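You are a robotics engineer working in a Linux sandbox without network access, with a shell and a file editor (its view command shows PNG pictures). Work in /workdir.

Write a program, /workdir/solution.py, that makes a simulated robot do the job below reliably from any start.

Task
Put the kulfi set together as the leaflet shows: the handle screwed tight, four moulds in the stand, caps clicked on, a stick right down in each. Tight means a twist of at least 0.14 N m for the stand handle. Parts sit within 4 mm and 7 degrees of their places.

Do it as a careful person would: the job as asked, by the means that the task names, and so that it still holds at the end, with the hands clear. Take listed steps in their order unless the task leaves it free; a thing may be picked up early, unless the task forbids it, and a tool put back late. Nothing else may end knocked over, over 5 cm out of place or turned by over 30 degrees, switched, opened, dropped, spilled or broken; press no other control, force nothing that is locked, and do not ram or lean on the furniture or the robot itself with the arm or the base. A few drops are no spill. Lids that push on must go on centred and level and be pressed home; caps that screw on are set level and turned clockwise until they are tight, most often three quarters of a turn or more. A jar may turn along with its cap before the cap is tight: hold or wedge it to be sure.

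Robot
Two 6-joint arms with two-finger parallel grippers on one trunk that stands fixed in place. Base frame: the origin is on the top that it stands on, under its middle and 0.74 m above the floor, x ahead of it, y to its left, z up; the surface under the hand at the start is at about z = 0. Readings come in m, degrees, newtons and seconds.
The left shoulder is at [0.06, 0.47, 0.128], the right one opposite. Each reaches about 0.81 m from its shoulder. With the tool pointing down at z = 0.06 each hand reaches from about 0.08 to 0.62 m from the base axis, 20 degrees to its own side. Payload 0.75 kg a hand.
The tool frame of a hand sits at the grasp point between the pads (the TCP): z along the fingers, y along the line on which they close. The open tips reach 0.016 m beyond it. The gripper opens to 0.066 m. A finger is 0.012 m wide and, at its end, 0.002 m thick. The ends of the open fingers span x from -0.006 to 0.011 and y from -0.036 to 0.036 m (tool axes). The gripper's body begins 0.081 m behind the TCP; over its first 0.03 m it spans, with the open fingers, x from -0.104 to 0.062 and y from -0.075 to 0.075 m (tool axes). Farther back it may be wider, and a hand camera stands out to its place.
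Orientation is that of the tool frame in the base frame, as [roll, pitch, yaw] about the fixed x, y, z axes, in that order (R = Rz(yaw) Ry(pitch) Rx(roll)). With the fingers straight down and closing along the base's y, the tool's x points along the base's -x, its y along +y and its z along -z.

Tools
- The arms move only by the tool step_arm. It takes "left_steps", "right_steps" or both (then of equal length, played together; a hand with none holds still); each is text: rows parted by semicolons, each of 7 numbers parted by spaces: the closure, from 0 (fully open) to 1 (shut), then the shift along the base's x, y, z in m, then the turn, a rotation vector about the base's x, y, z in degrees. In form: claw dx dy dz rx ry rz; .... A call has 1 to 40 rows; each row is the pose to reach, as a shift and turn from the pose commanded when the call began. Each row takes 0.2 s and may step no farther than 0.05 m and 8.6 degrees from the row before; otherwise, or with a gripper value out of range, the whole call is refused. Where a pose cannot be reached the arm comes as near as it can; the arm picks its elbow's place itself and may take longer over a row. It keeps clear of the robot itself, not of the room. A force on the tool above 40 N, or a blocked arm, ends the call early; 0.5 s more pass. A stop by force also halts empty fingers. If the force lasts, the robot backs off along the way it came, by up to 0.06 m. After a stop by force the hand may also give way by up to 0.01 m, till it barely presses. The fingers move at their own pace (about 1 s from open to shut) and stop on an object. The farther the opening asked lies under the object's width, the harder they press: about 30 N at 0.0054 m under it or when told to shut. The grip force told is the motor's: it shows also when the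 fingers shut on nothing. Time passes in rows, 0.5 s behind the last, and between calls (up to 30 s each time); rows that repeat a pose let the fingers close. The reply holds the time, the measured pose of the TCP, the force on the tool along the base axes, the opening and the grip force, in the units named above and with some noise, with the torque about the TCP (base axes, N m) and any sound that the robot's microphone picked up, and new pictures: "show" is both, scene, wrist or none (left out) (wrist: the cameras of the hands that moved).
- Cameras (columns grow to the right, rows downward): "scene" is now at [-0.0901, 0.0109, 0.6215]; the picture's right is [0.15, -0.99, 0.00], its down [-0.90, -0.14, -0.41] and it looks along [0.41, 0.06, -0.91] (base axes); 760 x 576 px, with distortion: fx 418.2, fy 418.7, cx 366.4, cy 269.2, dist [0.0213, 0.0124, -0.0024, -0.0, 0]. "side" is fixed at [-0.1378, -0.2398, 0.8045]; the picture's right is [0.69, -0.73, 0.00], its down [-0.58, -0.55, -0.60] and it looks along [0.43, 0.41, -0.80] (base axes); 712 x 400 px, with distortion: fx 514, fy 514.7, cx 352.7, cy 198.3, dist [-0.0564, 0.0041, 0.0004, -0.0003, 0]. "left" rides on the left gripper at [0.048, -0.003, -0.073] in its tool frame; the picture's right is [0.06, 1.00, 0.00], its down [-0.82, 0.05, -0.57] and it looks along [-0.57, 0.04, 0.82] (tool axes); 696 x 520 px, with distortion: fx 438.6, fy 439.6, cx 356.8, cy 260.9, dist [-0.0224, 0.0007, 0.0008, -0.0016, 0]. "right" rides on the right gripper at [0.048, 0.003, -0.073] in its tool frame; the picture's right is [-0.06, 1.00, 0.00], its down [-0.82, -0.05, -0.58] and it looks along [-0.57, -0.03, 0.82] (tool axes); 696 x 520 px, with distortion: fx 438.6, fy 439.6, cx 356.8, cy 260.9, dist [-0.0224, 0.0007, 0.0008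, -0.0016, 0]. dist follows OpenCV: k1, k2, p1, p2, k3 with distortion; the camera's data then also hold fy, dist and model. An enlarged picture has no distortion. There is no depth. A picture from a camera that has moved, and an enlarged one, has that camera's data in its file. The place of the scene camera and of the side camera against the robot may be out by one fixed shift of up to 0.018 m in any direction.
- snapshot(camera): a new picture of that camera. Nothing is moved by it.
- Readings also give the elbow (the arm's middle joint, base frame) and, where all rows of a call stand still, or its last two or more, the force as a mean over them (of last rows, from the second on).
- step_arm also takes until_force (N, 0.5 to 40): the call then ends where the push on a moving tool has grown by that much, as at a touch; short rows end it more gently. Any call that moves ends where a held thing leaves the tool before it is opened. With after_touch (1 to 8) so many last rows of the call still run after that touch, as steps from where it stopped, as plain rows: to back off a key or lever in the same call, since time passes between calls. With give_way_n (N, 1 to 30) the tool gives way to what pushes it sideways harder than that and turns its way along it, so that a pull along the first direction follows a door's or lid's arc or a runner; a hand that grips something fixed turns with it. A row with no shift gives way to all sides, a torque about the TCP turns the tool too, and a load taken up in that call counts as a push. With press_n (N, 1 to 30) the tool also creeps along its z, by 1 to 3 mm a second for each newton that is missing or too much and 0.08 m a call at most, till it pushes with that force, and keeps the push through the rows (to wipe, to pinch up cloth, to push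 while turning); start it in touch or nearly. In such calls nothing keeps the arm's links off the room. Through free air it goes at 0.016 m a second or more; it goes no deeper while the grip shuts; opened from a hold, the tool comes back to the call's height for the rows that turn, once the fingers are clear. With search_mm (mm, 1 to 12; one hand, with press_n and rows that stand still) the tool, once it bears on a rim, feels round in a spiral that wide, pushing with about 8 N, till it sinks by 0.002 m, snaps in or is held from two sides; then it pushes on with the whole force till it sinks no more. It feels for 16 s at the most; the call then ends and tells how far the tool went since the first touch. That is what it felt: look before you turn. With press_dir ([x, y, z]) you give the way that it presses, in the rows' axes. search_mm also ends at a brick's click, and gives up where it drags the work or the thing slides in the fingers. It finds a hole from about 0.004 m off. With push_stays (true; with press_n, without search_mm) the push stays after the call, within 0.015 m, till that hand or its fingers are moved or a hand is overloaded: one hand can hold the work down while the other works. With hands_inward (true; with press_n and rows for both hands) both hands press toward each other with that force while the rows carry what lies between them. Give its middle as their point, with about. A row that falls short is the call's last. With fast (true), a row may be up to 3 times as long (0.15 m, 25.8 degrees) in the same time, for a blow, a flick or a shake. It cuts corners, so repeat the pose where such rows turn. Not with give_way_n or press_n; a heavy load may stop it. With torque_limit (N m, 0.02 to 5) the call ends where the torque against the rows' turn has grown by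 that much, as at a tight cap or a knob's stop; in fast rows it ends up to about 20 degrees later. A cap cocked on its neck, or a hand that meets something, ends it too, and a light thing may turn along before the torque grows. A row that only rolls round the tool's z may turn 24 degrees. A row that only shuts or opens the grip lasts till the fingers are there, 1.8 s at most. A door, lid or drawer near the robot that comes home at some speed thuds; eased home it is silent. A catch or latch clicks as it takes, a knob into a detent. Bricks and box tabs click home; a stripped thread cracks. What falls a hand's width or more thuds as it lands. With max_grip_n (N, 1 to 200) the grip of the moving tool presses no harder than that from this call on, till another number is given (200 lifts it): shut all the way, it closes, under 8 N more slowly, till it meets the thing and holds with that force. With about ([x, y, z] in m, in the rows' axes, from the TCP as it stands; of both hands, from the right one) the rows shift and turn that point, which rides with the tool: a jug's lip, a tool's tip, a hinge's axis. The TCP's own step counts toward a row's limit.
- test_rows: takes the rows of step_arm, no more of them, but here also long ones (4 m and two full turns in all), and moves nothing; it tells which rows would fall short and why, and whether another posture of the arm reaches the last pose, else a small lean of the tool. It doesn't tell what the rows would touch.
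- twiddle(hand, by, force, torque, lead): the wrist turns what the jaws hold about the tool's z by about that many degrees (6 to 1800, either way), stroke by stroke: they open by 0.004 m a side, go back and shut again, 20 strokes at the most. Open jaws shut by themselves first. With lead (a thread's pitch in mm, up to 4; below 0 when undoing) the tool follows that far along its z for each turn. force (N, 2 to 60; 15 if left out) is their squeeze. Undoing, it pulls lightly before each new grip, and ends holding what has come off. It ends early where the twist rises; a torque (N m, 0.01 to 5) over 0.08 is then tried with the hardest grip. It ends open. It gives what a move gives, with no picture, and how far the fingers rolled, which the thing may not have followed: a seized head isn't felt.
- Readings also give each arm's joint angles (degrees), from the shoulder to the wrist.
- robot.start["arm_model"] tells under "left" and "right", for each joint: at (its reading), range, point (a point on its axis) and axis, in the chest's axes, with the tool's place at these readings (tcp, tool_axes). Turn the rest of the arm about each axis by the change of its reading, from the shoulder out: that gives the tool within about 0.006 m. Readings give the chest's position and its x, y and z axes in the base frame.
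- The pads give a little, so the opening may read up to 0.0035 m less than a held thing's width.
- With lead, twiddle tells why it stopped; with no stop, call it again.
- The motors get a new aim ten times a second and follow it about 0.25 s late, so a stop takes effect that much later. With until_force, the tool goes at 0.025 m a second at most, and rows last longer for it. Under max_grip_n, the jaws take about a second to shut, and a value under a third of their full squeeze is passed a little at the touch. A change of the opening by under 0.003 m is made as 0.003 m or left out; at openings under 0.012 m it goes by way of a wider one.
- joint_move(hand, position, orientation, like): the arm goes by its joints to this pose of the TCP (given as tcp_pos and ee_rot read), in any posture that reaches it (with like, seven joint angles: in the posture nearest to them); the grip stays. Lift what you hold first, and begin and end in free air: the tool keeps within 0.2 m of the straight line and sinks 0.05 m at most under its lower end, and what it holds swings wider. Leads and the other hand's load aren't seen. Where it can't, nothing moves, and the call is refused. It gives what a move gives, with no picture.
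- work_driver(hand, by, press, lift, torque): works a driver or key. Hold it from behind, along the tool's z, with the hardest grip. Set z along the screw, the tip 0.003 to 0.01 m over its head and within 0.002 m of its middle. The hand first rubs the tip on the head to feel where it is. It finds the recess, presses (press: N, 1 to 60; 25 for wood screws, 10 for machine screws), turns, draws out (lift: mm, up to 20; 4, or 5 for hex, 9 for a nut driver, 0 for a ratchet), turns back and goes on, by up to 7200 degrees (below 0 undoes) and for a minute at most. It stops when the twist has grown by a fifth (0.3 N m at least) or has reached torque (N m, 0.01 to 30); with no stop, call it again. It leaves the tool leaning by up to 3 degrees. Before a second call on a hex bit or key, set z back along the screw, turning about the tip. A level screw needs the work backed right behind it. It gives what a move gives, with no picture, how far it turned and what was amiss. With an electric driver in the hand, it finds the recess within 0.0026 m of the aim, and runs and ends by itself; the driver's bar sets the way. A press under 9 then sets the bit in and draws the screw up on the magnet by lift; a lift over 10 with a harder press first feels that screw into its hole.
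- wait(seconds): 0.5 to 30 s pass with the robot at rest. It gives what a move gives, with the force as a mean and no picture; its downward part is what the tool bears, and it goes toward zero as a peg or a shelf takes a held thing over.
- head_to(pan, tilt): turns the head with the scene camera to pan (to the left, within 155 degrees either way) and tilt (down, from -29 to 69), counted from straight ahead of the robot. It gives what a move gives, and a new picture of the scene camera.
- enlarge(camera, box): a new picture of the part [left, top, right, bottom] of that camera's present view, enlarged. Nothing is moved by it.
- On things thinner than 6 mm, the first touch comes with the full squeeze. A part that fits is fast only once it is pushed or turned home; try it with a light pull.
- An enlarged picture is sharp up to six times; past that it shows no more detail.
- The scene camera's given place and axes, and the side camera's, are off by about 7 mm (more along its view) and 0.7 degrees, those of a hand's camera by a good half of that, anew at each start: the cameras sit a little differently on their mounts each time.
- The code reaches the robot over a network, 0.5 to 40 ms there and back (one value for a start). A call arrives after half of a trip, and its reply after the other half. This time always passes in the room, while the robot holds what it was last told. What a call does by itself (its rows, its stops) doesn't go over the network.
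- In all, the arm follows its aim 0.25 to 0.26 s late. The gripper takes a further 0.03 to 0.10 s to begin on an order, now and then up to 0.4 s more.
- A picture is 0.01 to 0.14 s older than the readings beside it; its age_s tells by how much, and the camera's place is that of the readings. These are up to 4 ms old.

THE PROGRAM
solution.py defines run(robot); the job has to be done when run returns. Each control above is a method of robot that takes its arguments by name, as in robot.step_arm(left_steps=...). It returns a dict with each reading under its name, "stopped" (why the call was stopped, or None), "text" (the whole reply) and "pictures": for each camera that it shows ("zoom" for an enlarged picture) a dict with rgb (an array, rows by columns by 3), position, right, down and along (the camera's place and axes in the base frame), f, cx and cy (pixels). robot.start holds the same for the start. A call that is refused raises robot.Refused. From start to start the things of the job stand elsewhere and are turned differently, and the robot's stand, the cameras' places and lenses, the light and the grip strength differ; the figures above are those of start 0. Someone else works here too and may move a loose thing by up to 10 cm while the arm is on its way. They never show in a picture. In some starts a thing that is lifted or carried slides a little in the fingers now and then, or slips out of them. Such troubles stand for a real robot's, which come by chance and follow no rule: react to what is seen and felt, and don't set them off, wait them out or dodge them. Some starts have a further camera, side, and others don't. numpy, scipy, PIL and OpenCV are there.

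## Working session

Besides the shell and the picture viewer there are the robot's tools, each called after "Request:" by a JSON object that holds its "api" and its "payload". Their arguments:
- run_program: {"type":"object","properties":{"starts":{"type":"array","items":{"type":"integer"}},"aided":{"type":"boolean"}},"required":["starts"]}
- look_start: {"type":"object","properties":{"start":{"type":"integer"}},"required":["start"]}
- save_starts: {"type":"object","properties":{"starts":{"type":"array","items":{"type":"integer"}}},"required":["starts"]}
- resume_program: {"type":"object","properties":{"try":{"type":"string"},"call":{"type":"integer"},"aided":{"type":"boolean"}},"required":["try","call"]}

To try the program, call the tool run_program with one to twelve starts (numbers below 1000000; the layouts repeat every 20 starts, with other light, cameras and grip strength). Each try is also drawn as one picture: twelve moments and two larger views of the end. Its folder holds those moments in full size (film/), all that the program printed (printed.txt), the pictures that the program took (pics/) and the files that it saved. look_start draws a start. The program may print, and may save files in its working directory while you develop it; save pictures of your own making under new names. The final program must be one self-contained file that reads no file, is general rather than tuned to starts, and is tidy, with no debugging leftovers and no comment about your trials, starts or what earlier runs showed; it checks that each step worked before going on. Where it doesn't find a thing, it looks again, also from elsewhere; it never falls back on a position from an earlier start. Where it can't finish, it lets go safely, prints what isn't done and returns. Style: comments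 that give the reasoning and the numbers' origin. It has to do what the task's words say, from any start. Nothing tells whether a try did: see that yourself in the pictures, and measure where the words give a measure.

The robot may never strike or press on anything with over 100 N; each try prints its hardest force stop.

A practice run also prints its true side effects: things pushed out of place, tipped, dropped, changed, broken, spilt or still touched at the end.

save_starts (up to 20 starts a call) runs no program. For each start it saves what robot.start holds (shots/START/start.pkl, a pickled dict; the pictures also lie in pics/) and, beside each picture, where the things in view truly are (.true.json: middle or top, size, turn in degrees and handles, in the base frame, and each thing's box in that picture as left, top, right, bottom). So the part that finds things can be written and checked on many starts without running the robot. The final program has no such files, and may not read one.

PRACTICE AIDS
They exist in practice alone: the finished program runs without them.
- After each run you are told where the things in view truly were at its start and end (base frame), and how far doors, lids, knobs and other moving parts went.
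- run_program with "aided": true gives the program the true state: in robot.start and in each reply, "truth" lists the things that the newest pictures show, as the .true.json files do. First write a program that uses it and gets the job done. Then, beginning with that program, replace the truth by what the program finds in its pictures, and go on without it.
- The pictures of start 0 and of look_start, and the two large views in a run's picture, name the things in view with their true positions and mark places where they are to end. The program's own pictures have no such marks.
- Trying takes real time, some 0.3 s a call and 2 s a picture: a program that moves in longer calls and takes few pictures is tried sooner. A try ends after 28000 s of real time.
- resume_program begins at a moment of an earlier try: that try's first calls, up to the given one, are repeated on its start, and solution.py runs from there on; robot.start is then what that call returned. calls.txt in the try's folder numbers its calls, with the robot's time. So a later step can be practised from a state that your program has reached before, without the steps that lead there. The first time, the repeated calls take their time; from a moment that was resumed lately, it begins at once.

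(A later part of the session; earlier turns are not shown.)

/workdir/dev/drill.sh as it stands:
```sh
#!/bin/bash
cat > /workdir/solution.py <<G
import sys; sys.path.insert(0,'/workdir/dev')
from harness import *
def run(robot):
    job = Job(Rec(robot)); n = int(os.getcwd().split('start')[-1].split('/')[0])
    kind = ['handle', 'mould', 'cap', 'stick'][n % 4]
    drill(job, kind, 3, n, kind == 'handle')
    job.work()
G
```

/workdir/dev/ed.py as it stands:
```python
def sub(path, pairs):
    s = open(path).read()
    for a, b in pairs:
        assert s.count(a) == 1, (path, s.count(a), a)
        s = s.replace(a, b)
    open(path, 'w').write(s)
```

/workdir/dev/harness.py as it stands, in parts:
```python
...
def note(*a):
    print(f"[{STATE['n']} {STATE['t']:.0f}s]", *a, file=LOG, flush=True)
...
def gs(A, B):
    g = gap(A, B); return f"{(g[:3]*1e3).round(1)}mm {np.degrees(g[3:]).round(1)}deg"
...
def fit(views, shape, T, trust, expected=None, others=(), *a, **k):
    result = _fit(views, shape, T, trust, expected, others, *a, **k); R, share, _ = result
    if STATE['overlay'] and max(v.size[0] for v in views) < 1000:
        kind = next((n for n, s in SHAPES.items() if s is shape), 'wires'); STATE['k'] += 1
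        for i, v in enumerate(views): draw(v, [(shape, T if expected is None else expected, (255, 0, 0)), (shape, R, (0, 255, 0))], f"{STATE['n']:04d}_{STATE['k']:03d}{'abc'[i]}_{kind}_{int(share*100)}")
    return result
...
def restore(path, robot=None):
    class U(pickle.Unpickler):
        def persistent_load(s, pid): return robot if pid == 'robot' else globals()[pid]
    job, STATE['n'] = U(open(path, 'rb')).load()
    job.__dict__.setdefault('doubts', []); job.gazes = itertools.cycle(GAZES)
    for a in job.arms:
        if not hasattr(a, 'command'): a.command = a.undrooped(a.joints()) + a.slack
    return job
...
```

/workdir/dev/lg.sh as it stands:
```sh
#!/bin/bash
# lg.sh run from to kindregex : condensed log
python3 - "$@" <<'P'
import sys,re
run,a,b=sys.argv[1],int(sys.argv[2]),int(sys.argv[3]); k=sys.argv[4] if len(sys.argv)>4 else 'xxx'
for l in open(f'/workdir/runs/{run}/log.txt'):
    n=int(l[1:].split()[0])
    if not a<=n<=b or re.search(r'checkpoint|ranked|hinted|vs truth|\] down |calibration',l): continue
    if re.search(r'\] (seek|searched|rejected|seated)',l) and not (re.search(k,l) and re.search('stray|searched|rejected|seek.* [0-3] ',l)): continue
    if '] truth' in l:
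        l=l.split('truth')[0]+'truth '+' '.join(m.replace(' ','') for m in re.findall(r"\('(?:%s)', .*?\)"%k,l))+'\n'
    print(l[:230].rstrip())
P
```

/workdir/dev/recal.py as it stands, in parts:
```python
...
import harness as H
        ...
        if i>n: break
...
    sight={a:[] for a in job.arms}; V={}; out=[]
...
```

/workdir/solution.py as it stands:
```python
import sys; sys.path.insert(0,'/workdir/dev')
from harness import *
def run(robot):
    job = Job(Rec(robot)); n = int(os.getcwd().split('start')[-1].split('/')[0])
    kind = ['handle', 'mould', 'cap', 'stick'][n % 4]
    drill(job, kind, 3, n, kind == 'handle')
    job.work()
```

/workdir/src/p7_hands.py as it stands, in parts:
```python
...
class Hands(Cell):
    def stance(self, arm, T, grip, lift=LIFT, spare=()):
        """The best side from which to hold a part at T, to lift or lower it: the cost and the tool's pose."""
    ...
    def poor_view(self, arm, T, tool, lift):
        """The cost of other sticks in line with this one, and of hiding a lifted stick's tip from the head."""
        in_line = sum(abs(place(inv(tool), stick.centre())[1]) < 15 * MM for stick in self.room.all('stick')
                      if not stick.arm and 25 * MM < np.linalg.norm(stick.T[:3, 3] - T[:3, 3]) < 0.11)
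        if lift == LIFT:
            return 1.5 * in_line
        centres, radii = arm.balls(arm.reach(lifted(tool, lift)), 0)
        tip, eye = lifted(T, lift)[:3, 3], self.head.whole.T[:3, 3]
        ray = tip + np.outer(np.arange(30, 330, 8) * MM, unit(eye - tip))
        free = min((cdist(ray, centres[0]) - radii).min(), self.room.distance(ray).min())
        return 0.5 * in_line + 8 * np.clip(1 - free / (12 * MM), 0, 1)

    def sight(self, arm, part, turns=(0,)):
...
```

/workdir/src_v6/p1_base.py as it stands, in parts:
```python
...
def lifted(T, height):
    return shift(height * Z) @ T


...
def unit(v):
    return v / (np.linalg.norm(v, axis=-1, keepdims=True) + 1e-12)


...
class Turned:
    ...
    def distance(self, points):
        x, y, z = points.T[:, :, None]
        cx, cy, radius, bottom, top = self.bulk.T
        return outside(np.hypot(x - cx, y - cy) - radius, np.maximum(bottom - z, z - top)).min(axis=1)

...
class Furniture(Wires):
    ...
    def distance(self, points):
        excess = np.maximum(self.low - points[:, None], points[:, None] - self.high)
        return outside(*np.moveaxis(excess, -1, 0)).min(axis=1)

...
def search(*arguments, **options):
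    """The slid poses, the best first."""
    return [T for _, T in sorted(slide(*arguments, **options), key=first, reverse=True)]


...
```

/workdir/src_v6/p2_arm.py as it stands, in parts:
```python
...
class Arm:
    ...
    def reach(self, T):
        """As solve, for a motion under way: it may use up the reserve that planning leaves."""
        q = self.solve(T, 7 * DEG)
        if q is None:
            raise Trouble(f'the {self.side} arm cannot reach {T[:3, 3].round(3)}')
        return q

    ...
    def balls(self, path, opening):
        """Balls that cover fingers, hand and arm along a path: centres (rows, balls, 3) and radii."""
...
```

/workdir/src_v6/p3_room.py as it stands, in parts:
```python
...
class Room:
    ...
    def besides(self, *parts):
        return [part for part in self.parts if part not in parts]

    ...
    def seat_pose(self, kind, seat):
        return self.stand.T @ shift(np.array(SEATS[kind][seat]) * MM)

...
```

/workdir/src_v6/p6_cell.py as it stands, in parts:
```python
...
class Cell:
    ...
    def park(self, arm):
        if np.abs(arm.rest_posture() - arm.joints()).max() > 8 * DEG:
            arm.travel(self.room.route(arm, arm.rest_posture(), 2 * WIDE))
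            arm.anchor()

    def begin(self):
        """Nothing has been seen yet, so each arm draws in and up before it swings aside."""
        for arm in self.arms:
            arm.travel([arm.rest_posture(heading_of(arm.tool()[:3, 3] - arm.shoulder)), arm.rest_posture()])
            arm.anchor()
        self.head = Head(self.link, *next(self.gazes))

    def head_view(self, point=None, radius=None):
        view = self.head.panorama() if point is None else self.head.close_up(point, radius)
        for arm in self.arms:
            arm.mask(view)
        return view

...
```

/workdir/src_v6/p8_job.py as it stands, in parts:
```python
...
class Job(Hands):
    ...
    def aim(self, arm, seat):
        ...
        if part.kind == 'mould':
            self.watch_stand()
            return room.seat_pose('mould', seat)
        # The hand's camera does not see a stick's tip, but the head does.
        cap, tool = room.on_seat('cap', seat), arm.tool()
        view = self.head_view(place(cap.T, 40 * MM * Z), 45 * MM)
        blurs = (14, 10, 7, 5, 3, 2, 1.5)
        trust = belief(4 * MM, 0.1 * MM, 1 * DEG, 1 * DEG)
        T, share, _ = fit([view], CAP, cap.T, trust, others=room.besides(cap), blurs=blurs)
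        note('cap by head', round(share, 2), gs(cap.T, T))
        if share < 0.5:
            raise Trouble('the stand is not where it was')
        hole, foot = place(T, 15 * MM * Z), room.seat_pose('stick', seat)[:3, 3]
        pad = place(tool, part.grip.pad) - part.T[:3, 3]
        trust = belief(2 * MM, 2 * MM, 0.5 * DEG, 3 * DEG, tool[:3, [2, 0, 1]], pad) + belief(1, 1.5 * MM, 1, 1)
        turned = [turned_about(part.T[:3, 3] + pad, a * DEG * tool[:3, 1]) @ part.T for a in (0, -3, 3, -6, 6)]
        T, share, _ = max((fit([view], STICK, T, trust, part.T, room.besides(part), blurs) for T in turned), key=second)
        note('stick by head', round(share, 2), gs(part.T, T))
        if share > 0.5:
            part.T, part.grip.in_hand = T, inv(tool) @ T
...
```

View /workdir/m.png

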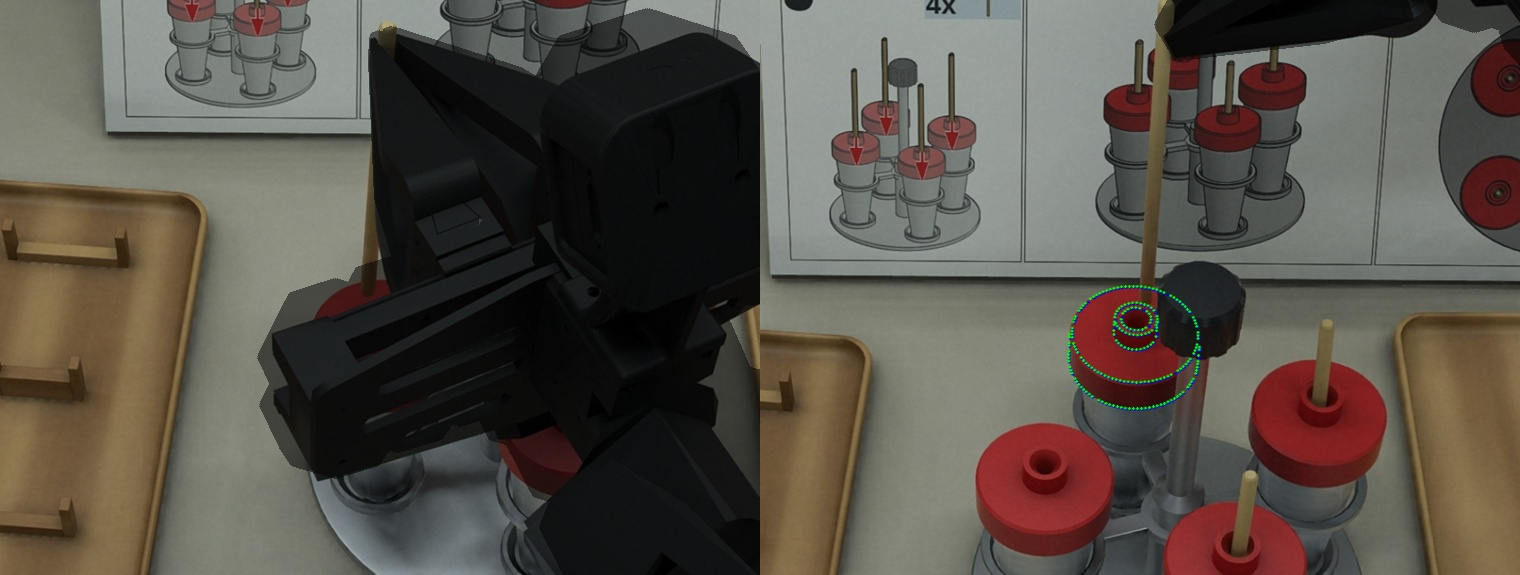

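```bash
cd /workdir; tail -12 src/p2*.py; grep -h "PLAN stick" runs/026*/log.txt runs/034_start2{73,78,88}/log.txt | awk '{print $5}' | sort -n | tr '\n' ' '; python - <<'E'
import sys; sys.path.insert(0,'/workdir/dev')
from ed import sub
import glob
sub('/workdir/dev/recal.py',[("        if name=='snapshot' and k['camera'] in snaps: snaps[k['camera']].append(r)","        if 'left_tcp_pos' in r: last=r\n        if name=='snapshot' and k['camera'] in snaps: snaps[k['camera']].append(last)")])
sub(glob.glob('/workdir/src/p7*.py')[0],[("0.5 * in_line + 8 * np.clip","0.5 * in_line + 20 * np.clip")])
sub(glob.glob('/workdir/src/p8*.py')[0],[("""        T, share, _ = fit([view], CAP, cap.T, trust, others=room.besides(cap), blurs=blurs)
        note('cap by head', round(share, 2), gs(cap.T, T))
        if share < 0.5:
""","""        T, share, count = fit([view], CAP, cap.T, trust, others=room.besides(cap), blurs=blurs)
        note('cap by head', round(share, 2), gs(cap.T, T))
        if count and share < 0.5:       # with the hand in front of the cap, the last look has to do
""")])
E
ls -d runs/0{26,27,31,34}* | xargs -n 16 -P 2 python dev/recal.py 2>&1 | tail -40 | cut -c1-250
```

```text
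        self.robot, self.reading = robot, robot.start
        self.snaps = 0      # how often a cap has been heard to snap home

    def call(self, control, **arguments):
        try:
            reply = getattr(self.robot, control)(**arguments)
        except self.robot.Refused as refusal:
            raise Trouble(f'{control} was refused: {refusal}') from refusal
        if 'left_tcp_pos' in reply:
            self.reading = reply
        self.snaps += any(line.startswith('heard') and 'snap' in line for line in reply['text'].splitlines())
        return reply
0.4 0.4 0.5 0.5 0.5 0.5 0.5 0.5 0.6 0.6 0.6 0.6 0.7 0.7 0.7 0.7 0.8 0.8 0.8 0.9 1.0 1.1 1.2 1.3 1.3 1.4 1.5 1.7 1.8 2.2 3.7 3.7 3.9 4.8 7.4 7.7 8.0 8.4 8.8 8.9 9.0 9.2 9.7 9.7 031_start260 [7, 7] fingers 0.83 [-0.  -0.2 -0.3]mm [ 0.2  0.  -0.3]deg fingers 0.83 [0.  0.3 0.7]mm [-0.1 -0.  -0.2]deg tool [-0.3 -0.3 -0. ] [-0.2  0.5  0.2] dmount [-0.  0.  0.] [-0. -0. -0.]
026_start240 [7, 7] fingers 0.83 [-0.3 -0.4 -0.4]mm [0.1 0.  0. ]deg fingers 0.83 [0.1 0.5 0.4]mm [-0.2 -0.  -0.1]deg tool [-0.2 -0.3 -0.1] [-0.2  0.3  0.5] dmount [-0.  0. -0.] [-0. -0.  0.]
026_start241 [7, 7] fingers 0.83 [-0.1  0.1 -0.4]mm [ 0.1 -0.  -0.1]deg fingers 0.83 [-0.3 -0.3  0. ]mm [-0.1 -0.  -0.1]deg tool [-0.   0.2 -0.3] [-0.2 -0.2 -0.1] dmount [-0. -0.  0.] [-0.  0.  0.]
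031_start262 [7, 7] fingers 0.83 [-0.5  0.4  0.3]mm [-0.  -0.   0.2]deg fingers 0.83 [-0.1  0.5  1.2]mm [-0.2  0.   0.2]deg tool [-0.1  0.3  0.2] [-0.2  0.2  0.7] dmount [-0. -0.  0.] [-0.  0.  0.]
026_start242 [7, 7] fingers 0.83 [-0.3  0.1  0.4]mm [-0.  -0.1  0.2]deg fingers 0.83 [-0.5 -0.  -0.3]mm [-0.1  0.  -0. ]deg tool [ 0.   0.3 -0. ] [-0.3  0.2 -0. ] dmount [-0. -0. -0.] [-0.  0.  0.]
031_start263 [7, 7] fingers 0.83 [-0.3 -0.1 -0.6]mm [0.1 0.  0.2]deg fingers 0.83 [ 0.  -0.   0.1]mm [-0.1  0.   0.1]deg tool [-0.1 -0.1 -0.3] [-0.   0.2 -0.1] dmount [0. 0. 0.] [-0.  0. -0.]
031_start264 [7, 7] fingers 0.83 [ 0.   0.1 -0.4]mm [ 0.  -0.   0.3]deg fingers 0.83 [-0.3  0.3 -0. ]mm [-0.1  0.  -0.1]deg tool [-0.   0.1 -0.1] [-0.2  0.2  0.1] dmount [ 0. -0.  0.] [-0. -0.  0.]
026_start243 [7, 7] fingers 0.83 [-0.5 -0.2  0.1]mm [0.1 0.  0.1]deg fingers 0.83 [-0.1 -0.  -0.1]mm [-0.  -0.  -0.3]deg tool [-0.3 -0.1 -0.1] [-0.1  0.2  0.1] dmount [-0. -0.  0.] [0. 0. 0.]
031_start267 [7, 7] fingers 0.83 [-0.1 -0.   0.1]mm [-0.  -0.   0.4]deg fingers 0.83 [-0.1  0.1 -0.2]mm [-0.  -0.  -0.4]deg tool [ 0.   0.1 -0.3] [-0.   0.1 -0. ] dmount [ 0.  0. -0.] [-0. -0.  0.]
026_start244 [7, 7] fingers 0.83 [ 0.1 -0.1 -0. ]mm [ 0.  -0.   0.2]deg fingers 0.83 [0.2 0.3 0.1]mm [-0.1 -0.  -0.2]deg tool [-0.1 -0.  -0.1] [-0.2  0.2  0. ] dmount [ 0.  0. -0.] [-0. -0.  0.]
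026_start245 [7, 7] fingers 0.83 [ 0.1 -0.  -0.6]mm [ 0.1 -0.   0.3]deg fingers 0.83 [-0.3  0.2  0. ]mm [ 0.  -0.  -0.5]deg tool [-0.1 -0.2 -0.2] [-0.1  0.1 -0. ] dmount [ 0.  0. -0.] [-0. -0. -0.]
031_start268 [7, 7] fingers 0.83 [-0.2 -0.2 -0.2]mm [ 0.1 -0.   0.1]deg fingers 0.82 [-0.1  0.2 -0.5]mm [-0.   0.  -0.3]deg tool [-0.1 -0.1  0.1] [-0.3  0.2 -0.2] dmount [-0. -0.  0.] [-0.  0.  0.]
026_start246 [7, 7] fingers 0.83 [-0.  -0.7  0.2]mm [0.1 0.  0.3]deg fingers 0.83 [ 0.2  0.3 -0.3]mm [-0.2 -0.  -0. ]deg tool [-0.1 -0.5  0.3] [-0.2  0.2  0.2] dmount [0. 0. 0.] [-0.1 -0.   0. ]
031_start269 [7, 7] fingers 0.83 [0.  0.  0.6]mm [ 0.  -0.   0.3]deg fingers 0.83 [-0.5  0.1  0.6]mm [ 0.   0.  -0.2]deg tool [-0.2  0.2  0.6] [-0.3 -0.1  0.1] dmount [-0. -0.  0.] [ 0. -0. -0.]
026_start247 [7, 7] fingers 0.83 [-0.   0.1 -0.6]mm [ 0.1 -0.   0.1]deg fingers 0.83 [ 0.1  0.2 -0.4]mm [-0.1 -0.   0. ]deg tool [-0.   0.  -0.3] [ 0.   0.1 -0.2] dmount [-0.  0.  0.] [-0.  0. -0.]
031_start271 [7, 7] fingers 0.83 [-0.1 -0.  -0.5]mm [ 0.2 -0.  -0.2]deg fingers 0.83 [-0.3  0.1 -0.2]mm [-0.1 -0.  -0. ]deg tool [ 0.   0.1 -0.4] [-0.   0.1 -0.5] dmount [-0. -0. -0.] [-0. -0. -0.]
027_start137 [7, 7] fingers 0.83 [-0.1  0.1  0.8]mm [ 0.1 -0.  -0.1]deg fingers 0.83 [-0.5  0.   0.6]mm [-0.1  0.   0. ]deg tool [-0.   0.2  0.2] [-0.2  0.2  0. ] dmount [ 0. -0. -0.] [ 0. -0. -0.]
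034_start273 [7, 7] fingers 0.83 [ 0.4  0.2 -0.5]mm [ 0.  -0.   0.2]deg fingers 0.83 [ 0.3 -0.6 -0.9]mm [-0.1 -0.1 -0.3]deg tool [-0.1  0.3 -0.1] [ 0.  -0.5 -0.1] dmount [-0. -0.  0.] [-0.  0.  0.]
027_start139 [7, 7] fingers 0.83 [ 0.  -0.2 -0. ]mm [ 0.1 -0.  -0.2]deg fingers 0.83 [-0.2  0.1 -0.1]mm [-0.1 -0.  -0.2]deg tool [-0.1 -0.1  0.1] [-0.1  0.2  0.3] dmount [-0. -0.  0.] [0. 0. 0.]
034_start275 [7, 7] fingers 0.83 [-0.3  0.2 -0.1]mm [ 0.  -0.   0.2]deg fingers 0.83 [-0.3  0.1  0.4]mm [-0.1  0.  -0.2]deg tool [ 0.1  0.3 -0. ] [-0.1  0.2 -0.2] dmount [-0. -0.  0.] [-0. -0. -0.]
027_start250 [7, 7] fingers 0.83 [-0.2  0.  -0.2]mm [0.  0.  0.2]deg fingers 0.83 [-0.   0.1 -0.4]mm [-0.1 -0.  -0.1]deg tool [-0.1  0.1  0. ] [-0.2  0.1 -0.1] dmount [-0.  0. -0.] [ 0.  0. -0.]
034_start278 [7, 7] fingers 0.83 [-0.3 -0.1  0.2]mm [ 0.1 -0.   0.2]deg fingers 0.83 [-0.   0.4  0.2]mm [ 0.  -0.1 -0.6]deg tool [-0.2  0.1  0.3] [0.1 0.4 0.3] dmount [-0.  0.  0.] [-0.1  0.   0. ]
027_start251 [7, 7] fingers 0.83 [ 0.1  0.1 -1.1]mm [ 0.1 -0.  -0.1]deg fingers 0.83 [ 0.   0.4 -0.9]mm [-0.1 -0.  -0.1]deg tool [-0.1  0.1 -0.5] [-0.   0.1 -0.6] dmount [-0.  0.  0.] [-0. -0. -0.]
034_start279 [7, 7] fingers 0.83 [-0.3 -0.1 -0.2]mm [0.  0.  0.1]deg fingers 0.83 [ 0.   0.1 -0.4]mm [-0.2 -0.   0.4]deg tool [ 0.  -0.1 -0.3] [-0.3  0.2  0.1] dmount [-0.  0. -0.] [-0.  0.  0.]
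027_start252 [7, 7] fingers 0.83 [-0.6 -0.2  1.1]mm [0.1 0.  0.2]deg fingers 0.83 [-0.5  0.1  0.6]mm [-0.1  0.   0.1]deg tool [-0.3 -0.1  0.6] [-0.3  0.1  0.4] dmount [-0.  0. -0.] [-0.1 -0.  -0. ]
034_start283 [7, 7] fingers 0.83 [ 0.2 -0.2 -0.7]mm [ 0.2  0.  -0. ]deg fingers 0.83 [-0.1 -0.1  0. ]mm [-0.  -0.  -0.2]deg tool [-0.2 -0.1 -0.1] [-0.  -0.  -0.3] dmount [-4.   4.7 13.5] [ 0. -0. -0.]
034_start287 [7, 7] fingers 0.83 [ 0.3  0.  -0.9]mm [ 0.  -0.1  0.4]deg fingers 0.83 [-0.2  0.4  0.8]mm [-0.1 -0.   0.1]deg tool [-0.1  0.  -0.2] [0.1 0.2 0.1] dmount [0. 0. 0.] [ 0. -0. -0.]
027_start253 [7, 7] fingers 0.83 [ 0.2  0.2 -0.3]mm [ 0. -0.  0.]deg fingers 0.83 [-0.2 -0.2 -0.2]mm [ 0.   0.1 -0.1]deg tool [ 0.   0.1 -0.3] [-0.2 -0.1 -0.3] dmount [-0. -0.  0.] [ 0. -0. -0.]
027_start255 [7, 7] fingers 0.83 [0.1 0.1 0.2]mm [ 0.  -0.   0.5]deg fingers 0.83 [-0.4  0.2  0.8]mm [-0.1 -0.  -0.2]deg tool [-0.2  0.2  0.4] [-0.   0.3  0.3] dmount [-0. -0.  0.] [ 0. -0. -0.]
034_start288 [7, 7] fingers 0.83 [-0.  -0.3 -0.1]mm [ 0.1  0.  -0.1]deg fingers 0.83 [-0.2  0.3 -0.2]mm [-0.   0.  -0.3]deg tool [-0.3 -0.4 -0.1] [ 0.   0.  -0.3] dmount [-0. -0.  0.] [ 0. -0. -0.]
027_start257 [7, 7] fingers 0.83 [-0.1 -0.   0.2]mm [-0.1 -0.   0.6]deg fingers 0.83 [-0.3  0.4  0.7]mm [-0.   0.  -0.3]deg tool [ 0.  -0.   0.1] [-0.3  0.4  0.2] dmount [-0.1 -0.   0. ] [-0. -0. -0.]
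034_start291 [7, 7] fingers 0.83 [-0.3  0.  -0.2]mm [ 0.  -0.   0.3]deg fingers 0.83 [-0.1  0.1 -0.8]mm [-0.1 -0.   0.1]deg tool [ 0.1  0.2 -0.3] [-0.2 -0.1 -0.1] dmount [-0.  0. -0.] [-0. -0.  0.]
```

```bash
cd /workdir; cat > /tmp/pv.py <<'E'
import sys,re; sys.path.insert(0,'/workdir/dev')
from harness import *
for f in sorted(glob.glob('/workdir/runs/026*/log.txt')+glob.glob('/workdir/runs/034_start2[789][1388]/log.txt')):
    for m in re.finditer(r'\[(\d+) \d+s\] PLAN stick ([\d.]+) (.*)',open(f).read()):
        if float(m.group(2))<3.5: continue
        ck=f.replace('log.txt',f'ck_{m.group(1)}.pkl')
        if not os.path.exists(ck): continue
        job=restore(ck); side,tilt,goal=m.group(3).split()[2:5]
        if not goal.isdigit(): continue
        arm=next(a for a in job.arms if a.side==side)
        grip=next((g for g in GRIPS['stick'] if round(np.degrees(np.arccos(-g.in_hand[2,2])))==int(tilt)),None)
        if grip is None: continue
        T=job.room.seat_pose('stick',int(goal)); lift=.109
        c,tool=job.stance(arm,T,grip,lift)
        centres, radii = arm.balls(arm.reach(lifted(tool, lift)), 0)
        tip, eye = lifted(T, lift)[:3, 3], job.head.whole.T[:3, 3]
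        ray = tip + np.outer(np.arange(30, 330, 8) * MM, unit(eye - tip))
        nxt=re.search(r'cap by head ([\d.]+).*\n.*?(?:stick by head ([\d.]+))?',open(f).read()[m.end():])
        print(f.split('/')[3],m.group(1),m.group(2),side,tilt,goal,'now',round(c,1),'arm',round((cdist(ray, centres[0]) - radii).min()*1e3),'things',round(job.room.distance(ray).min()*1e3), re.findall(r'by head ([\d.]+)',open(f).read()[m.end():])[:2])
E
python /tmp/pv.py
```

```text
026_start240 599 3.9 left 60 2 now 7.4 arm 72 things 8 ['0.75', '0.82']
026_start241 564 8.8 left 45 3 now 20.3 arm 76 things -2 ['0.76', '0.82']
026_start242 579 9.0 right 45 3 now 20.5 arm 74 things -3 ['0.78', '0.83']
026_start243 621 9.2 right 60 1 now 20.7 arm 69 things -3 ['0.76', '0.83']
026_start244 631 9.7 right 60 1 now 21.2 arm 72 things -2 ['0.76', '0.83']
026_start245 568 8.9 left 60 2 now 20.3 arm 77 things -7 ['0.77', '0.82']
026_start246 578 7.4 left 60 2 now 14.3 arm 72 things 4 ['0.73', '0.81']
026_start247 593 9.7 right 75 3 now 21.1 arm 72 things -4 ['0.78', '0.83']
034_start273 688 3.7 left 75 2 now 0.5 arm 54 things 26 ['0.78', '0.82']
034_start273 718 8.0 right 45 1 now 17.2 arm 64 things 2 ['0.79', '0.83']
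034_start278 880 7.7 right 60 0 now 16.4 arm 69 things 3 ['0.81', '0.83']
034_start288 699 3.7 left 75 2 now 0.4 arm 57 things 24 ['0.78', '0.82']
034_start288 731 4.8 right 45 3 now 9.8 arm 54 things 6 ['0.81', '0.82']
034_start288 759 8.4 right 45 1 now 18.4 arm 66 things 1 ['0.76', '0.83']
034_start291 689 7.0 right 65 3 now 11.5 arm 74 things 5 ['0.76', '0.83']
034_start291 720 10.8 right 90 0 now 21.2 arm -13 things 39 ['0.0', '0.0']
034_start291 798 9.5 right 90 0 now 21.2 arm -13 things 39 ['0.0', '0.0']
```

```bash
cd /workdir; python - <<'E'
import sys; sys.path.insert(0,'/workdir/dev')
from ed import sub
import glob
sub(glob.glob('/workdir/src/p7*.py')[0],[("""        free = min((cdist(ray, centres[0]) - radii).min(), self.room.distance(ray).min())
        return 0.5 * in_line + 20 * np.clip(1 - free / (12 * MM), 0, 1)
""","""        # The handle hides a little of the stick, the hand all of it.
        free = np.array([self.room.distance(ray).min(), (cdist(ray, centres[0]) - radii).min()])
        return 0.5 * in_line + np.clip(1 - free / (12 * MM), 0, 1) @ (8, 20)
""")])
E
bash dev/lg.sh 034_start283 420 560 "mould" | cut -c1-220 | head -70
```

```text
[426 765s] examined mould 0.84 (300.1,57.6,12.9) z(24.0,-2.4,0.91) (300.3,57.7,12.1) z(24.5,-2.6,0.90) [0.3191 0.0557 0.0519]
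[427 765s] truth ('mould',[245,324,30],90,-89.0) ('mould',[248,244,29],90,-90.0) ('mould',[316,55,52],25,-84.0) ('mould',[373,244,30],90,-89.0)
[427 765s] PLAN mould 0.7 (300.3,57.7,12.1) z(24.5,-2.6,0.90) left 45 0
[430 786s] sight mould 0.8 [-1.  -0.9 -0.1]mm [-0.   0.   0.3]deg
[432 788s] sight mould 0.78 [ 0.2  0.3 -0.3]mm [ 0.   0.1 -0.1]deg
[435 792s] gripped mould 0.0365 [0.3 0.3 0.4]mm [ 0.1 -0.  -0.2]deg
[437 796s] TROUBLE the left arm was stopped: stopped in row 5 (left hand): the held thing left the tool; the commanded pose is now the measured one
[438 796s] truth ('mould',[245,324,30],90,-89.0) ('mould',[248,244,29],90,-90.0) ('mould',[230,83,16],83,-119.0) ('mould',[373,244,30],90,-89.0)
[447 803s] seek mould (273.7,66.1,8.9) z(-51.9,23.4,0.12) None stray
[454 823s] examined mould 0.81 (273.7,66.1,8.9) z(-51.9,23.4,0.12) (273.0,65.6,10.8) z(-51.8,23.5,0.12) [0.2332 0.0837 0.0159]
[455 823s] truth ('mould',[245,324,30],90,-89.0) ('mould',[248,244,29],90,-90.0) ('mould',[230,83,16],83,-119.0) ('mould',[373,244,30],90,-89.0)
[455 823s] PLAN mould 0.9 (273.0,65.6,10.8) z(-51.8,23.5,0.12) left 45 0
[458 837s] sight mould 0.67 [ 1.5  1.3 -2.3]mm [0.  0.  0.5]deg
[460 839s] sight mould 0.66 [-0.4 -0.1  0. ]mm [ 0.   0.1 -0.4]deg
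[463 844s] gripped mould 0.037 [ 1.1 -2.8  1.4]mm [-0.8  0.1  0.1]deg
[465 846s] in hand mould 0.72 [-5.8 -3.5  7.6]mm [-0.  -1.5 -0. ]deg 0.0337
[467 854s] in hand mould 0.84 [ 2.3 -0.7 -3. ]mm [0.  0.3 0.5]deg 0.0337
[468 854s] watch stand 0.8 [-0.3 -0.1  0. ]mm [ 0. -0.  0.]deg
[476 865s] landed [-2.3  1.5 -0.1]mm [0.1 0.6 0.5]deg
[479 869s] sight mould 0.78 [ 2.3 -0.8 -0.6]mm [ 0.   0.1 -0. ]deg
[479 869s] placed [-0.8  1.  -0.7]mm [  -0.7    0.5 -129.8]deg
[479 869s] PLAN mould 2.4 (203.7,323.8,30.0) z(57.3,0.9,-0.00) left 60 3
[482 878s] sight mould 0.78 [ 0.2 -0.7  0.3]mm [ 0.  -0.1  0.1]deg
[484 880s] sight mould 0.75 [ 0.5  0.2 -0.1]mm [ 0.  -0.3 -0.1]deg
[488 885s] gripped mould 0.0344 [-0.3 -0.6 -0.3]mm [ 0.1  0.2 -0.4]deg
[490 887s] in hand mould 0.54 [ 0.4 -1.4  0.2]mm [-0.1 -2.1 -0. ]deg 0.0318
[492 897s] in hand mould 0.65 [-9.4 -1.2  7.4]mm [ -0.4 -11.9  -0.3]deg 0.0318
[493 897s] watch stand 0.76 [ 0.   0.2 -0. ]mm [-0.   0.  -0.4]deg
[497 904s] TROUBLE the left arm was stopped: stopped in row 5 (left hand): the held thing left the tool; the commanded pose is now the measured one
[498 904s] truth ('mould',[382,94,56],29,-174.0) ('mould',[248,243,29],90,-90.0) ('mould',[328,50,48],0,61.0) ('mould',[374,244,30],90,-89.0)
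[509 916s] seek mould (391.5,115.3,11.2) z(-5.8,-23.7,0.90) None stray
[516 936s] examined mould 0.82 (391.5,115.3,11.2) z(-5.8,-23.7,0.90) (390.6,115.3,12.6) z(-5.6,-24.2,0.90) [0.3863 0.0967 0.0523]
[517 936s] truth ('mould',[383,96,52],25,-173.0) ('mould',[248,243,29],90,-90.0) ('mould',[328,50,48],0,61.0) ('mould',[374,244,30],90,-89.0)
[517 936s] PLAN mould 0.9 (390.6,115.3,12.6) z(-5.6,-24.2,0.90) left 45 3
[520 953s] sight mould 0.77 [ 0.   1.  -0.3]mm [ 0.6 -0.1  0.3]deg
[522 955s] sight mould 0.78 [ 0.  -0.6 -0. ]mm [-0.5  0.1 -0.1]deg
[525 959s] gripped mould 0.0383 [ 0.5 -1.2 -1.5]mm [-0.1 -0.1 -0. ]deg
[529 964s] in hand mould 0.61 [ -0.7  -4.4 -10.2]mm [ 1.9  4.8 -2. ]deg 0.0377
[529 964s] TROUBLE the left arm finds no free way
[530 964s] truth ('mould',[372,62,151],42,-178.0) ('mould',[248,243,29],90,-90.0) ('mould',[333,16,48],0,59.0) ('mould',[374,244,30],90,-89.0)
[531 972s] TROUBLE the left arm finds no free way
[532 972s] truth ('mould',[372,61,151],42,-178.0) ('mould',[248,243,29],90,-90.0) ('mould',[333,16,48],0,59.0) ('mould',[374,244,30],90,-89.0)
[533 980s] TROUBLE the left arm finds no free way
[534 980s] truth ('mould',[372,61,151],42,-178.0) ('mould',[248,243,29],90,-90.0) ('mould',[333,16,49],0,59.0) ('mould',[374,244,30],90,-89.0)
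[535 987s] TROUBLE the left arm finds no free way
[536 987s] truth ('mould',[372,61,151],42,-178.0) ('mould',[248,243,29],90,-90.0) ('mould',[333,16,49],0,59.0) ('mould',[374,244,30],90,-89.0)
[537 994s] TROUBLE the left arm finds no free way
[538 994s] truth ('mould',[372,60,151],42,-178.0) ('mould',[248,243,29],90,-90.0) ('mould',[334,15,49],0,59.0) ('mould',[374,244,30],90,-89.0)
[539 1000s] TROUBLE the left arm finds no free way
[540 1000s] truth ('mould',[372,60,151],42,-178.0) ('mould',[248,243,29],90,-90.0) ('mould',[334,15,48],0,59.0) ('mould',[374,244,30],90,-89.0)
[541 1007s] TROUBLE the left arm finds no free way
[542 1007s] truth ('mould',[372,60,151],42,-178.0) ('mould',[248,243,29],90,-90.0) ('mould',[334,15,48],0,58.0) ('mould',[374,244,30],90,-89.0)
[543 1013s] TROUBLE the left arm finds no free way
[544 1013s] truth ('mould',[372,60,151],42,-178.0) ('mould',[248,243,29],90,-90.0) ('mould',[334,15,48],0,58.0) ('mould',[374,244,30],90,-89.0)
[545 1021s] TROUBLE the left arm finds no free way
[546 1021s] truth ('mould',[372,60,151],42,-178.0) ('mould',[248,243,29],90,-90.0) ('mould',[334,15,48],0,58.0) ('mould',[374,244,30],90,-89.0)
[547 1028s] TROUBLE the left arm finds no free way
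[548 1028s] truth ('mould',[371,59,152],42,-178.0) ('mould',[248,243,29],90,-90.0) ('mould',[334,15,48],0,58.0) ('mould',[374,244,30],90,-89.0)
```

```bash
cd /workdir; python - <<'E'
import sys; sys.path.insert(0,'/workdir/dev')
from ed import sub
import glob
sub(glob.glob('/workdir/src/p8*.py')[0],[("""        for arm in self.arms:
            self.park(arm)

    def take_stock""","""        for arm in self.arms:
            try:
                self.park(arm)
            except Trouble:
                # Nothing overhangs the work, so a hand that seems to be caught in it can go up next time.
                if arm.tool()[2, 3] < 0.25:
                    arm.way_out = lifted(arm.tool(), LIFT)
                raise

    def take_stock""")])
E
for r in 034_start287 034_start273 034_start278; do echo == $r; grep -B9 -A1 -E "TROUBLE the (mould|cap|left arm)" runs/$r/log.txt | grep -vE "ranked|checkpoint|vs truth" | cut -c1-330; done
```

```text
== 034_start287
[274 481s] in hand mould 0.75 [ 0.1 -0.1 -0.1]mm [ 0.1 -0.1 -0.1]deg 0.0368
[275 481s] watch stand 0.78 [-0.1 -0.1 -0. ]mm [-0.  -0.  -0.1]deg
[277 484s] down 43 [0.1 0.5 0.1]mm [ 0.2  0.2 -0.1]deg
[278 486s] down 30 [-0.3  0.4  0.8]mm [-0.1 -0.5 -0.3]deg
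[279 488s] down 16 [ 0.6 -0.8 -0.7]mm [ 0.  -0.1 -0.1]deg
[280 489s] down 3 [-0.6  0.1 -0.2]mm [0.2 0.1 0.3]deg
[282 491s] landed [-0.4  0.1  1.1]mm [ 0.2 -0.3  0.1]deg
[285 495s] sight mould 0.74 [ 1.6  6.7 -0.5]mm [ 0.5 -0.   0.1]deg
[285 495s] placed [1.6 7.  0.5]mm [  0.8   0.2 -79.7]deg
[285 495s] TROUBLE the mould sits askew
[286 495s] truth [('stand', [361, 60, 32], 0, -121.0), ('mould', [310, 48, 48], 0, -104.0), ('stick', [265, -230, 72], 0, -90.0), ('mould', [350, 110, 48], 0, 159.0), ('stick', [310, -232, 72], 1, -90.0), ('mould', [424, 325, 30], 90, -90.0), ('stick', [353, -230, 72], 2, -90.0), ('mould', [424, 245, 30], 90, -90.0), ('stick', [
== 034_start273
[381 706s] examined mould 0.76 (118.2,21.9,9.3) z(-39.5,-41.0,0.11) (117.3,22.3,11.7) z(-39.9,-40.6,0.12) [ 0.0866 -0.0089  0.0168]
[382 706s] truth [('stand', [248, 31, 32], 0, -109.0), ('mould', [83, -10, 16], 83, -47.0), ('stick', [166, -291, 72], 0, -87.0), ('mould', [271, -16, 48], 0, -15.0), ('stick', [211, -288, 72], 0, -87.0), ('mould', [224, 77, 48], 0, -110.0), ('stick', [256, -286, 72], 0, -87.0), ('mould', [294, 53, 48], 0, 155.0), ('stick', [301
[382 706s] PLAN mould 13.6 (117.3,22.3,11.7) z(-39.9,-40.6,0.12) left 135 (108.2,117.8,11.0) z(28.4,-49.2,0.12)
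[388 749s] sight mould 0.75 [ 0.6 -3.9 -1.2]mm [-0.5  0.5  0.2]deg
[390 751s] sight mould 0.7 [0.  0.8 0. ]mm [-0.3  0.3 -0.1]deg
[400 761s] gripped mould 0.033 [1.6 0.4 1.1]mm [-0.3  0.2  0.4]deg
[404 766s] in hand mould 0.52 [-0.4  0.3  0.4]mm [0.5 5.4 0.4]deg 0.026
[405 772s] TROUBLE the left arm was stopped: stopped in row 1 (left hand): the held thing left the tool; the commanded pose is now the measured one
[406 772s] truth [('stand', [248, 31, 32], 0, -109.0), ('mould', [92, -44, 16], 83, -100.0), ('stick', [166, -291, 72], 0, -87.0), ('mould', [271, -16, 48], 0, -15.0), ('stick', [211, -288, 72], 0, -87.0), ('mould', [224, 77, 48], 0, -110.0), ('stick', [256, -286, 72], 0, -87.0), ('mould', [294, 53, 48], 0, 155.0), ('stick', [30
--
[458 858s] seek stick (263.0,-283.6,3.9) z(-0.2,0.0,1.00) None 
[458 858s] seek stick (217.0,-285.9,4.3) z(0.1,-0.2,1.00) None 
[458 858s] seek stick (171.9,-288.3,4.4) z(0.1,-0.3,1.00) None 
[458 858s] seek stick (306.9,-279.6,4.3) z(0.1,-0.3,1.00) None 
[459 858s] PLAN cap 1.7 (289.7,-146.3,4.9) z(-2.2,1.1,1.00) right 20 3
[462 878s] sight cap 0.76 [-1.9 -0.6 -3.1]mm [1.2 2.5 0. ]deg
[464 880s] sight cap 0.14 [ 4.8 12.2  1.2]mm [ 1.  -0.3 -0.1]deg
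[464 880s] TROUBLE the cap is not where it was
[465 880s] truth [('stand', [248, 31, 32], 0, -109.0), ('mould', [200, 9, 48], 0, 64.0), ('stick', [166, -291, 72], 0, -87.0), ('mould', [271, -16, 48], 0, -15.0), ('stick', [211, -288, 72], 0, -87.0), ('mould', [224, 77, 48], 0, -110.0), ('stick', [256, -286, 72], 0, -87.0), ('mould', [294, 53, 48], 0, 155.0), ('stick', [301, -
== 034_start278
[611 1094s] press 12 [2.5 0.4 0.4]mm [ 0.3 -0.7 -0.3]deg None [] [3.8, -2.8, 12.7]
[612 1095s] press 16 [2.8 0.6 0.2]mm [ 0.3 -0.9 -0.2]deg None [] [3.4, -2.4, 15.2]
[613 1096s] press 20 [ 2.7  1.7 -0.9]mm [ 0.6 -1.2 -0.5]deg None ['heard: snap'] [-0.1, 1.0, 16.4]
[615 1099s] PLAN cap 10.3 (375.7,-178.8,25.4) z(0.6,-0.3,-1.00) right 142 (125.5,50.5,23.8) z(-28.6,49.6,0.00)
[620 1126s] sight cap 0.69 [ 0.2 -1.5  0.4]mm [ 0.  -0.5  0.1]deg
[622 1128s] sight cap 0.59 [ 0.2 -0.1  0.3]mm [0.5 0.7 0.1]deg
[625 1133s] gripped cap 0.0465 [-0.4 -2.2 -1.1]mm [-0.1  0.2 -0.4]deg
[627 1134s] in hand cap 0.68 [-1.2 -0.  -0.4]mm [ 0.3 10.7  0.2]deg 0.0465
[627 1134s] TROUBLE the cap lies badly in the fingers
[628 1134s] truth [('stand', [295, 38, 32], 0, -107.0), ('mould', [271, 82, 48], 0, -97.0), ('stick', [265, -280, 72], 0, -90.0), ('mould', [250, 14, 48], 0, -120.0), ('stick', [310, -280, 72], 0, -90.0), ('mould', [340, 63, 48], 0, -177.0), ('stick', [353, -280, 72], 2, -90.0), ('mould', [320, -8, 48], 0, 25.0), ('stick', [400,
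--
[637 1144s] seek stick (402.4,-279.3,3.9) z(0.0,-0.1,1.00) None 
[637 1144s] seek stick (355.5,-277.3,3.6) z(-0.8,-0.8,1.00) None 
[638 1144s] PLAN cap 10.4 (375.1,-180.6,70.9) z(9.6,-4.7,-0.98) right 153 (120.0,49.0,23.8) z(0.0,57.3,0.00)
[641 1170s] in hand cap 0.64 [ 0.9 -0.1  1.1]mm [-0.1 -9.1 -0.1]deg 0.0465
[645 1175s] down 3 [-0.9  0.2  0.9]mm [ 0.1 -0.4  0.3]deg
[647 1178s] landed [ 0.4 -1.1 -2. ]mm [-1.3 -0.2 -0.1]deg
[650 1181s] sight cap 0.32 [ 3.8 16.4 -2.1]mm [-0.4  0.1 -5.8]deg
[650 1181s] TROUBLE the cap is not where it was
[651 1181s] truth [('stand', [295, 38, 32], 0, -107.0), ('mould', [271, 82, 48], 0, -97.0), ('stick', [265, -280, 72], 0, -90.0), ('mould', [250, 14, 48], 0, -120.0), ('stick', [310, -280, 72], 0, -90.0), ('mould', [340, 63, 48], 0, -177.0), ('stick', [353, -280, 72], 2, -90.0), ('mould', [320, -8, 48], 0, 25.0), ('stick', [400,
--
[667 1211s] PLAN cap 12.1 (126.5,82.6,22.5) z(-0.5,2.2,-1.00) right 142 (120.0,-31.0,23.8) z(0.0,57.3,0.00)
[672 1243s] sight cap 0.73 [ 0.3 -0.4 -1.8]mm [-2.1 -0.3  0.1]deg
[674 1245s] sight cap 0.59 [-0.4  0.2 -0.5]mm [-0.6  0.1  0.1]deg
[679 1252s] gripped cap 0.0465 [-0.4  0.1  0.1]mm [-0.6 -0.1 -0. ]deg
[681 1254s] in hand cap 0.71 [-1.2 -0.  -0.6]mm [ 0.4 10.9  0.2]deg 0.0465
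[683 1261s] in hand cap 0.65 [-0.1  0.2 -0.1]mm [0.6 3.3 0.3]deg 0.0465
[686 1267s] down 3 [-1.4 -0.1  0.7]mm [ 0.4 -0.3  0.3]deg
[688 1269s] landed [-0.1 -2.7 -1.1]mm [-1.2 -0.1  0.5]deg
[691 1272s] sight cap 0.35 [-0.9 26.6 -1.6]mm [-0.1 -0.   2.9]deg
[691 1272s] TROUBLE the cap is not where it was
[692 1272s] truth [('stand', [295, 38, 32], 0, -107.0), ('mould', [271, 82, 48], 0, -97.0), ('stick', [265, -280, 72], 0, -90.0), ('mould', [250, 14, 48], 0, -120.0), ('stick', [310, -280, 72], 0, -90.0), ('mould', [340, 63, 48], 0, -177.0), ('stick', [353, -280, 72], 2, -90.0), ('mould', [320, -8, 48], 0, 25.0), ('stick', [400,
```

```bash
cd /workdir; bash dev/drill.sh; rm -rf runs/025* runs/028* runs/029* runs/030* runs/032* runs/033*; df -h /workdir | tail -1
```

```text
/dev/vda        252G   25G   57G  30% /
```

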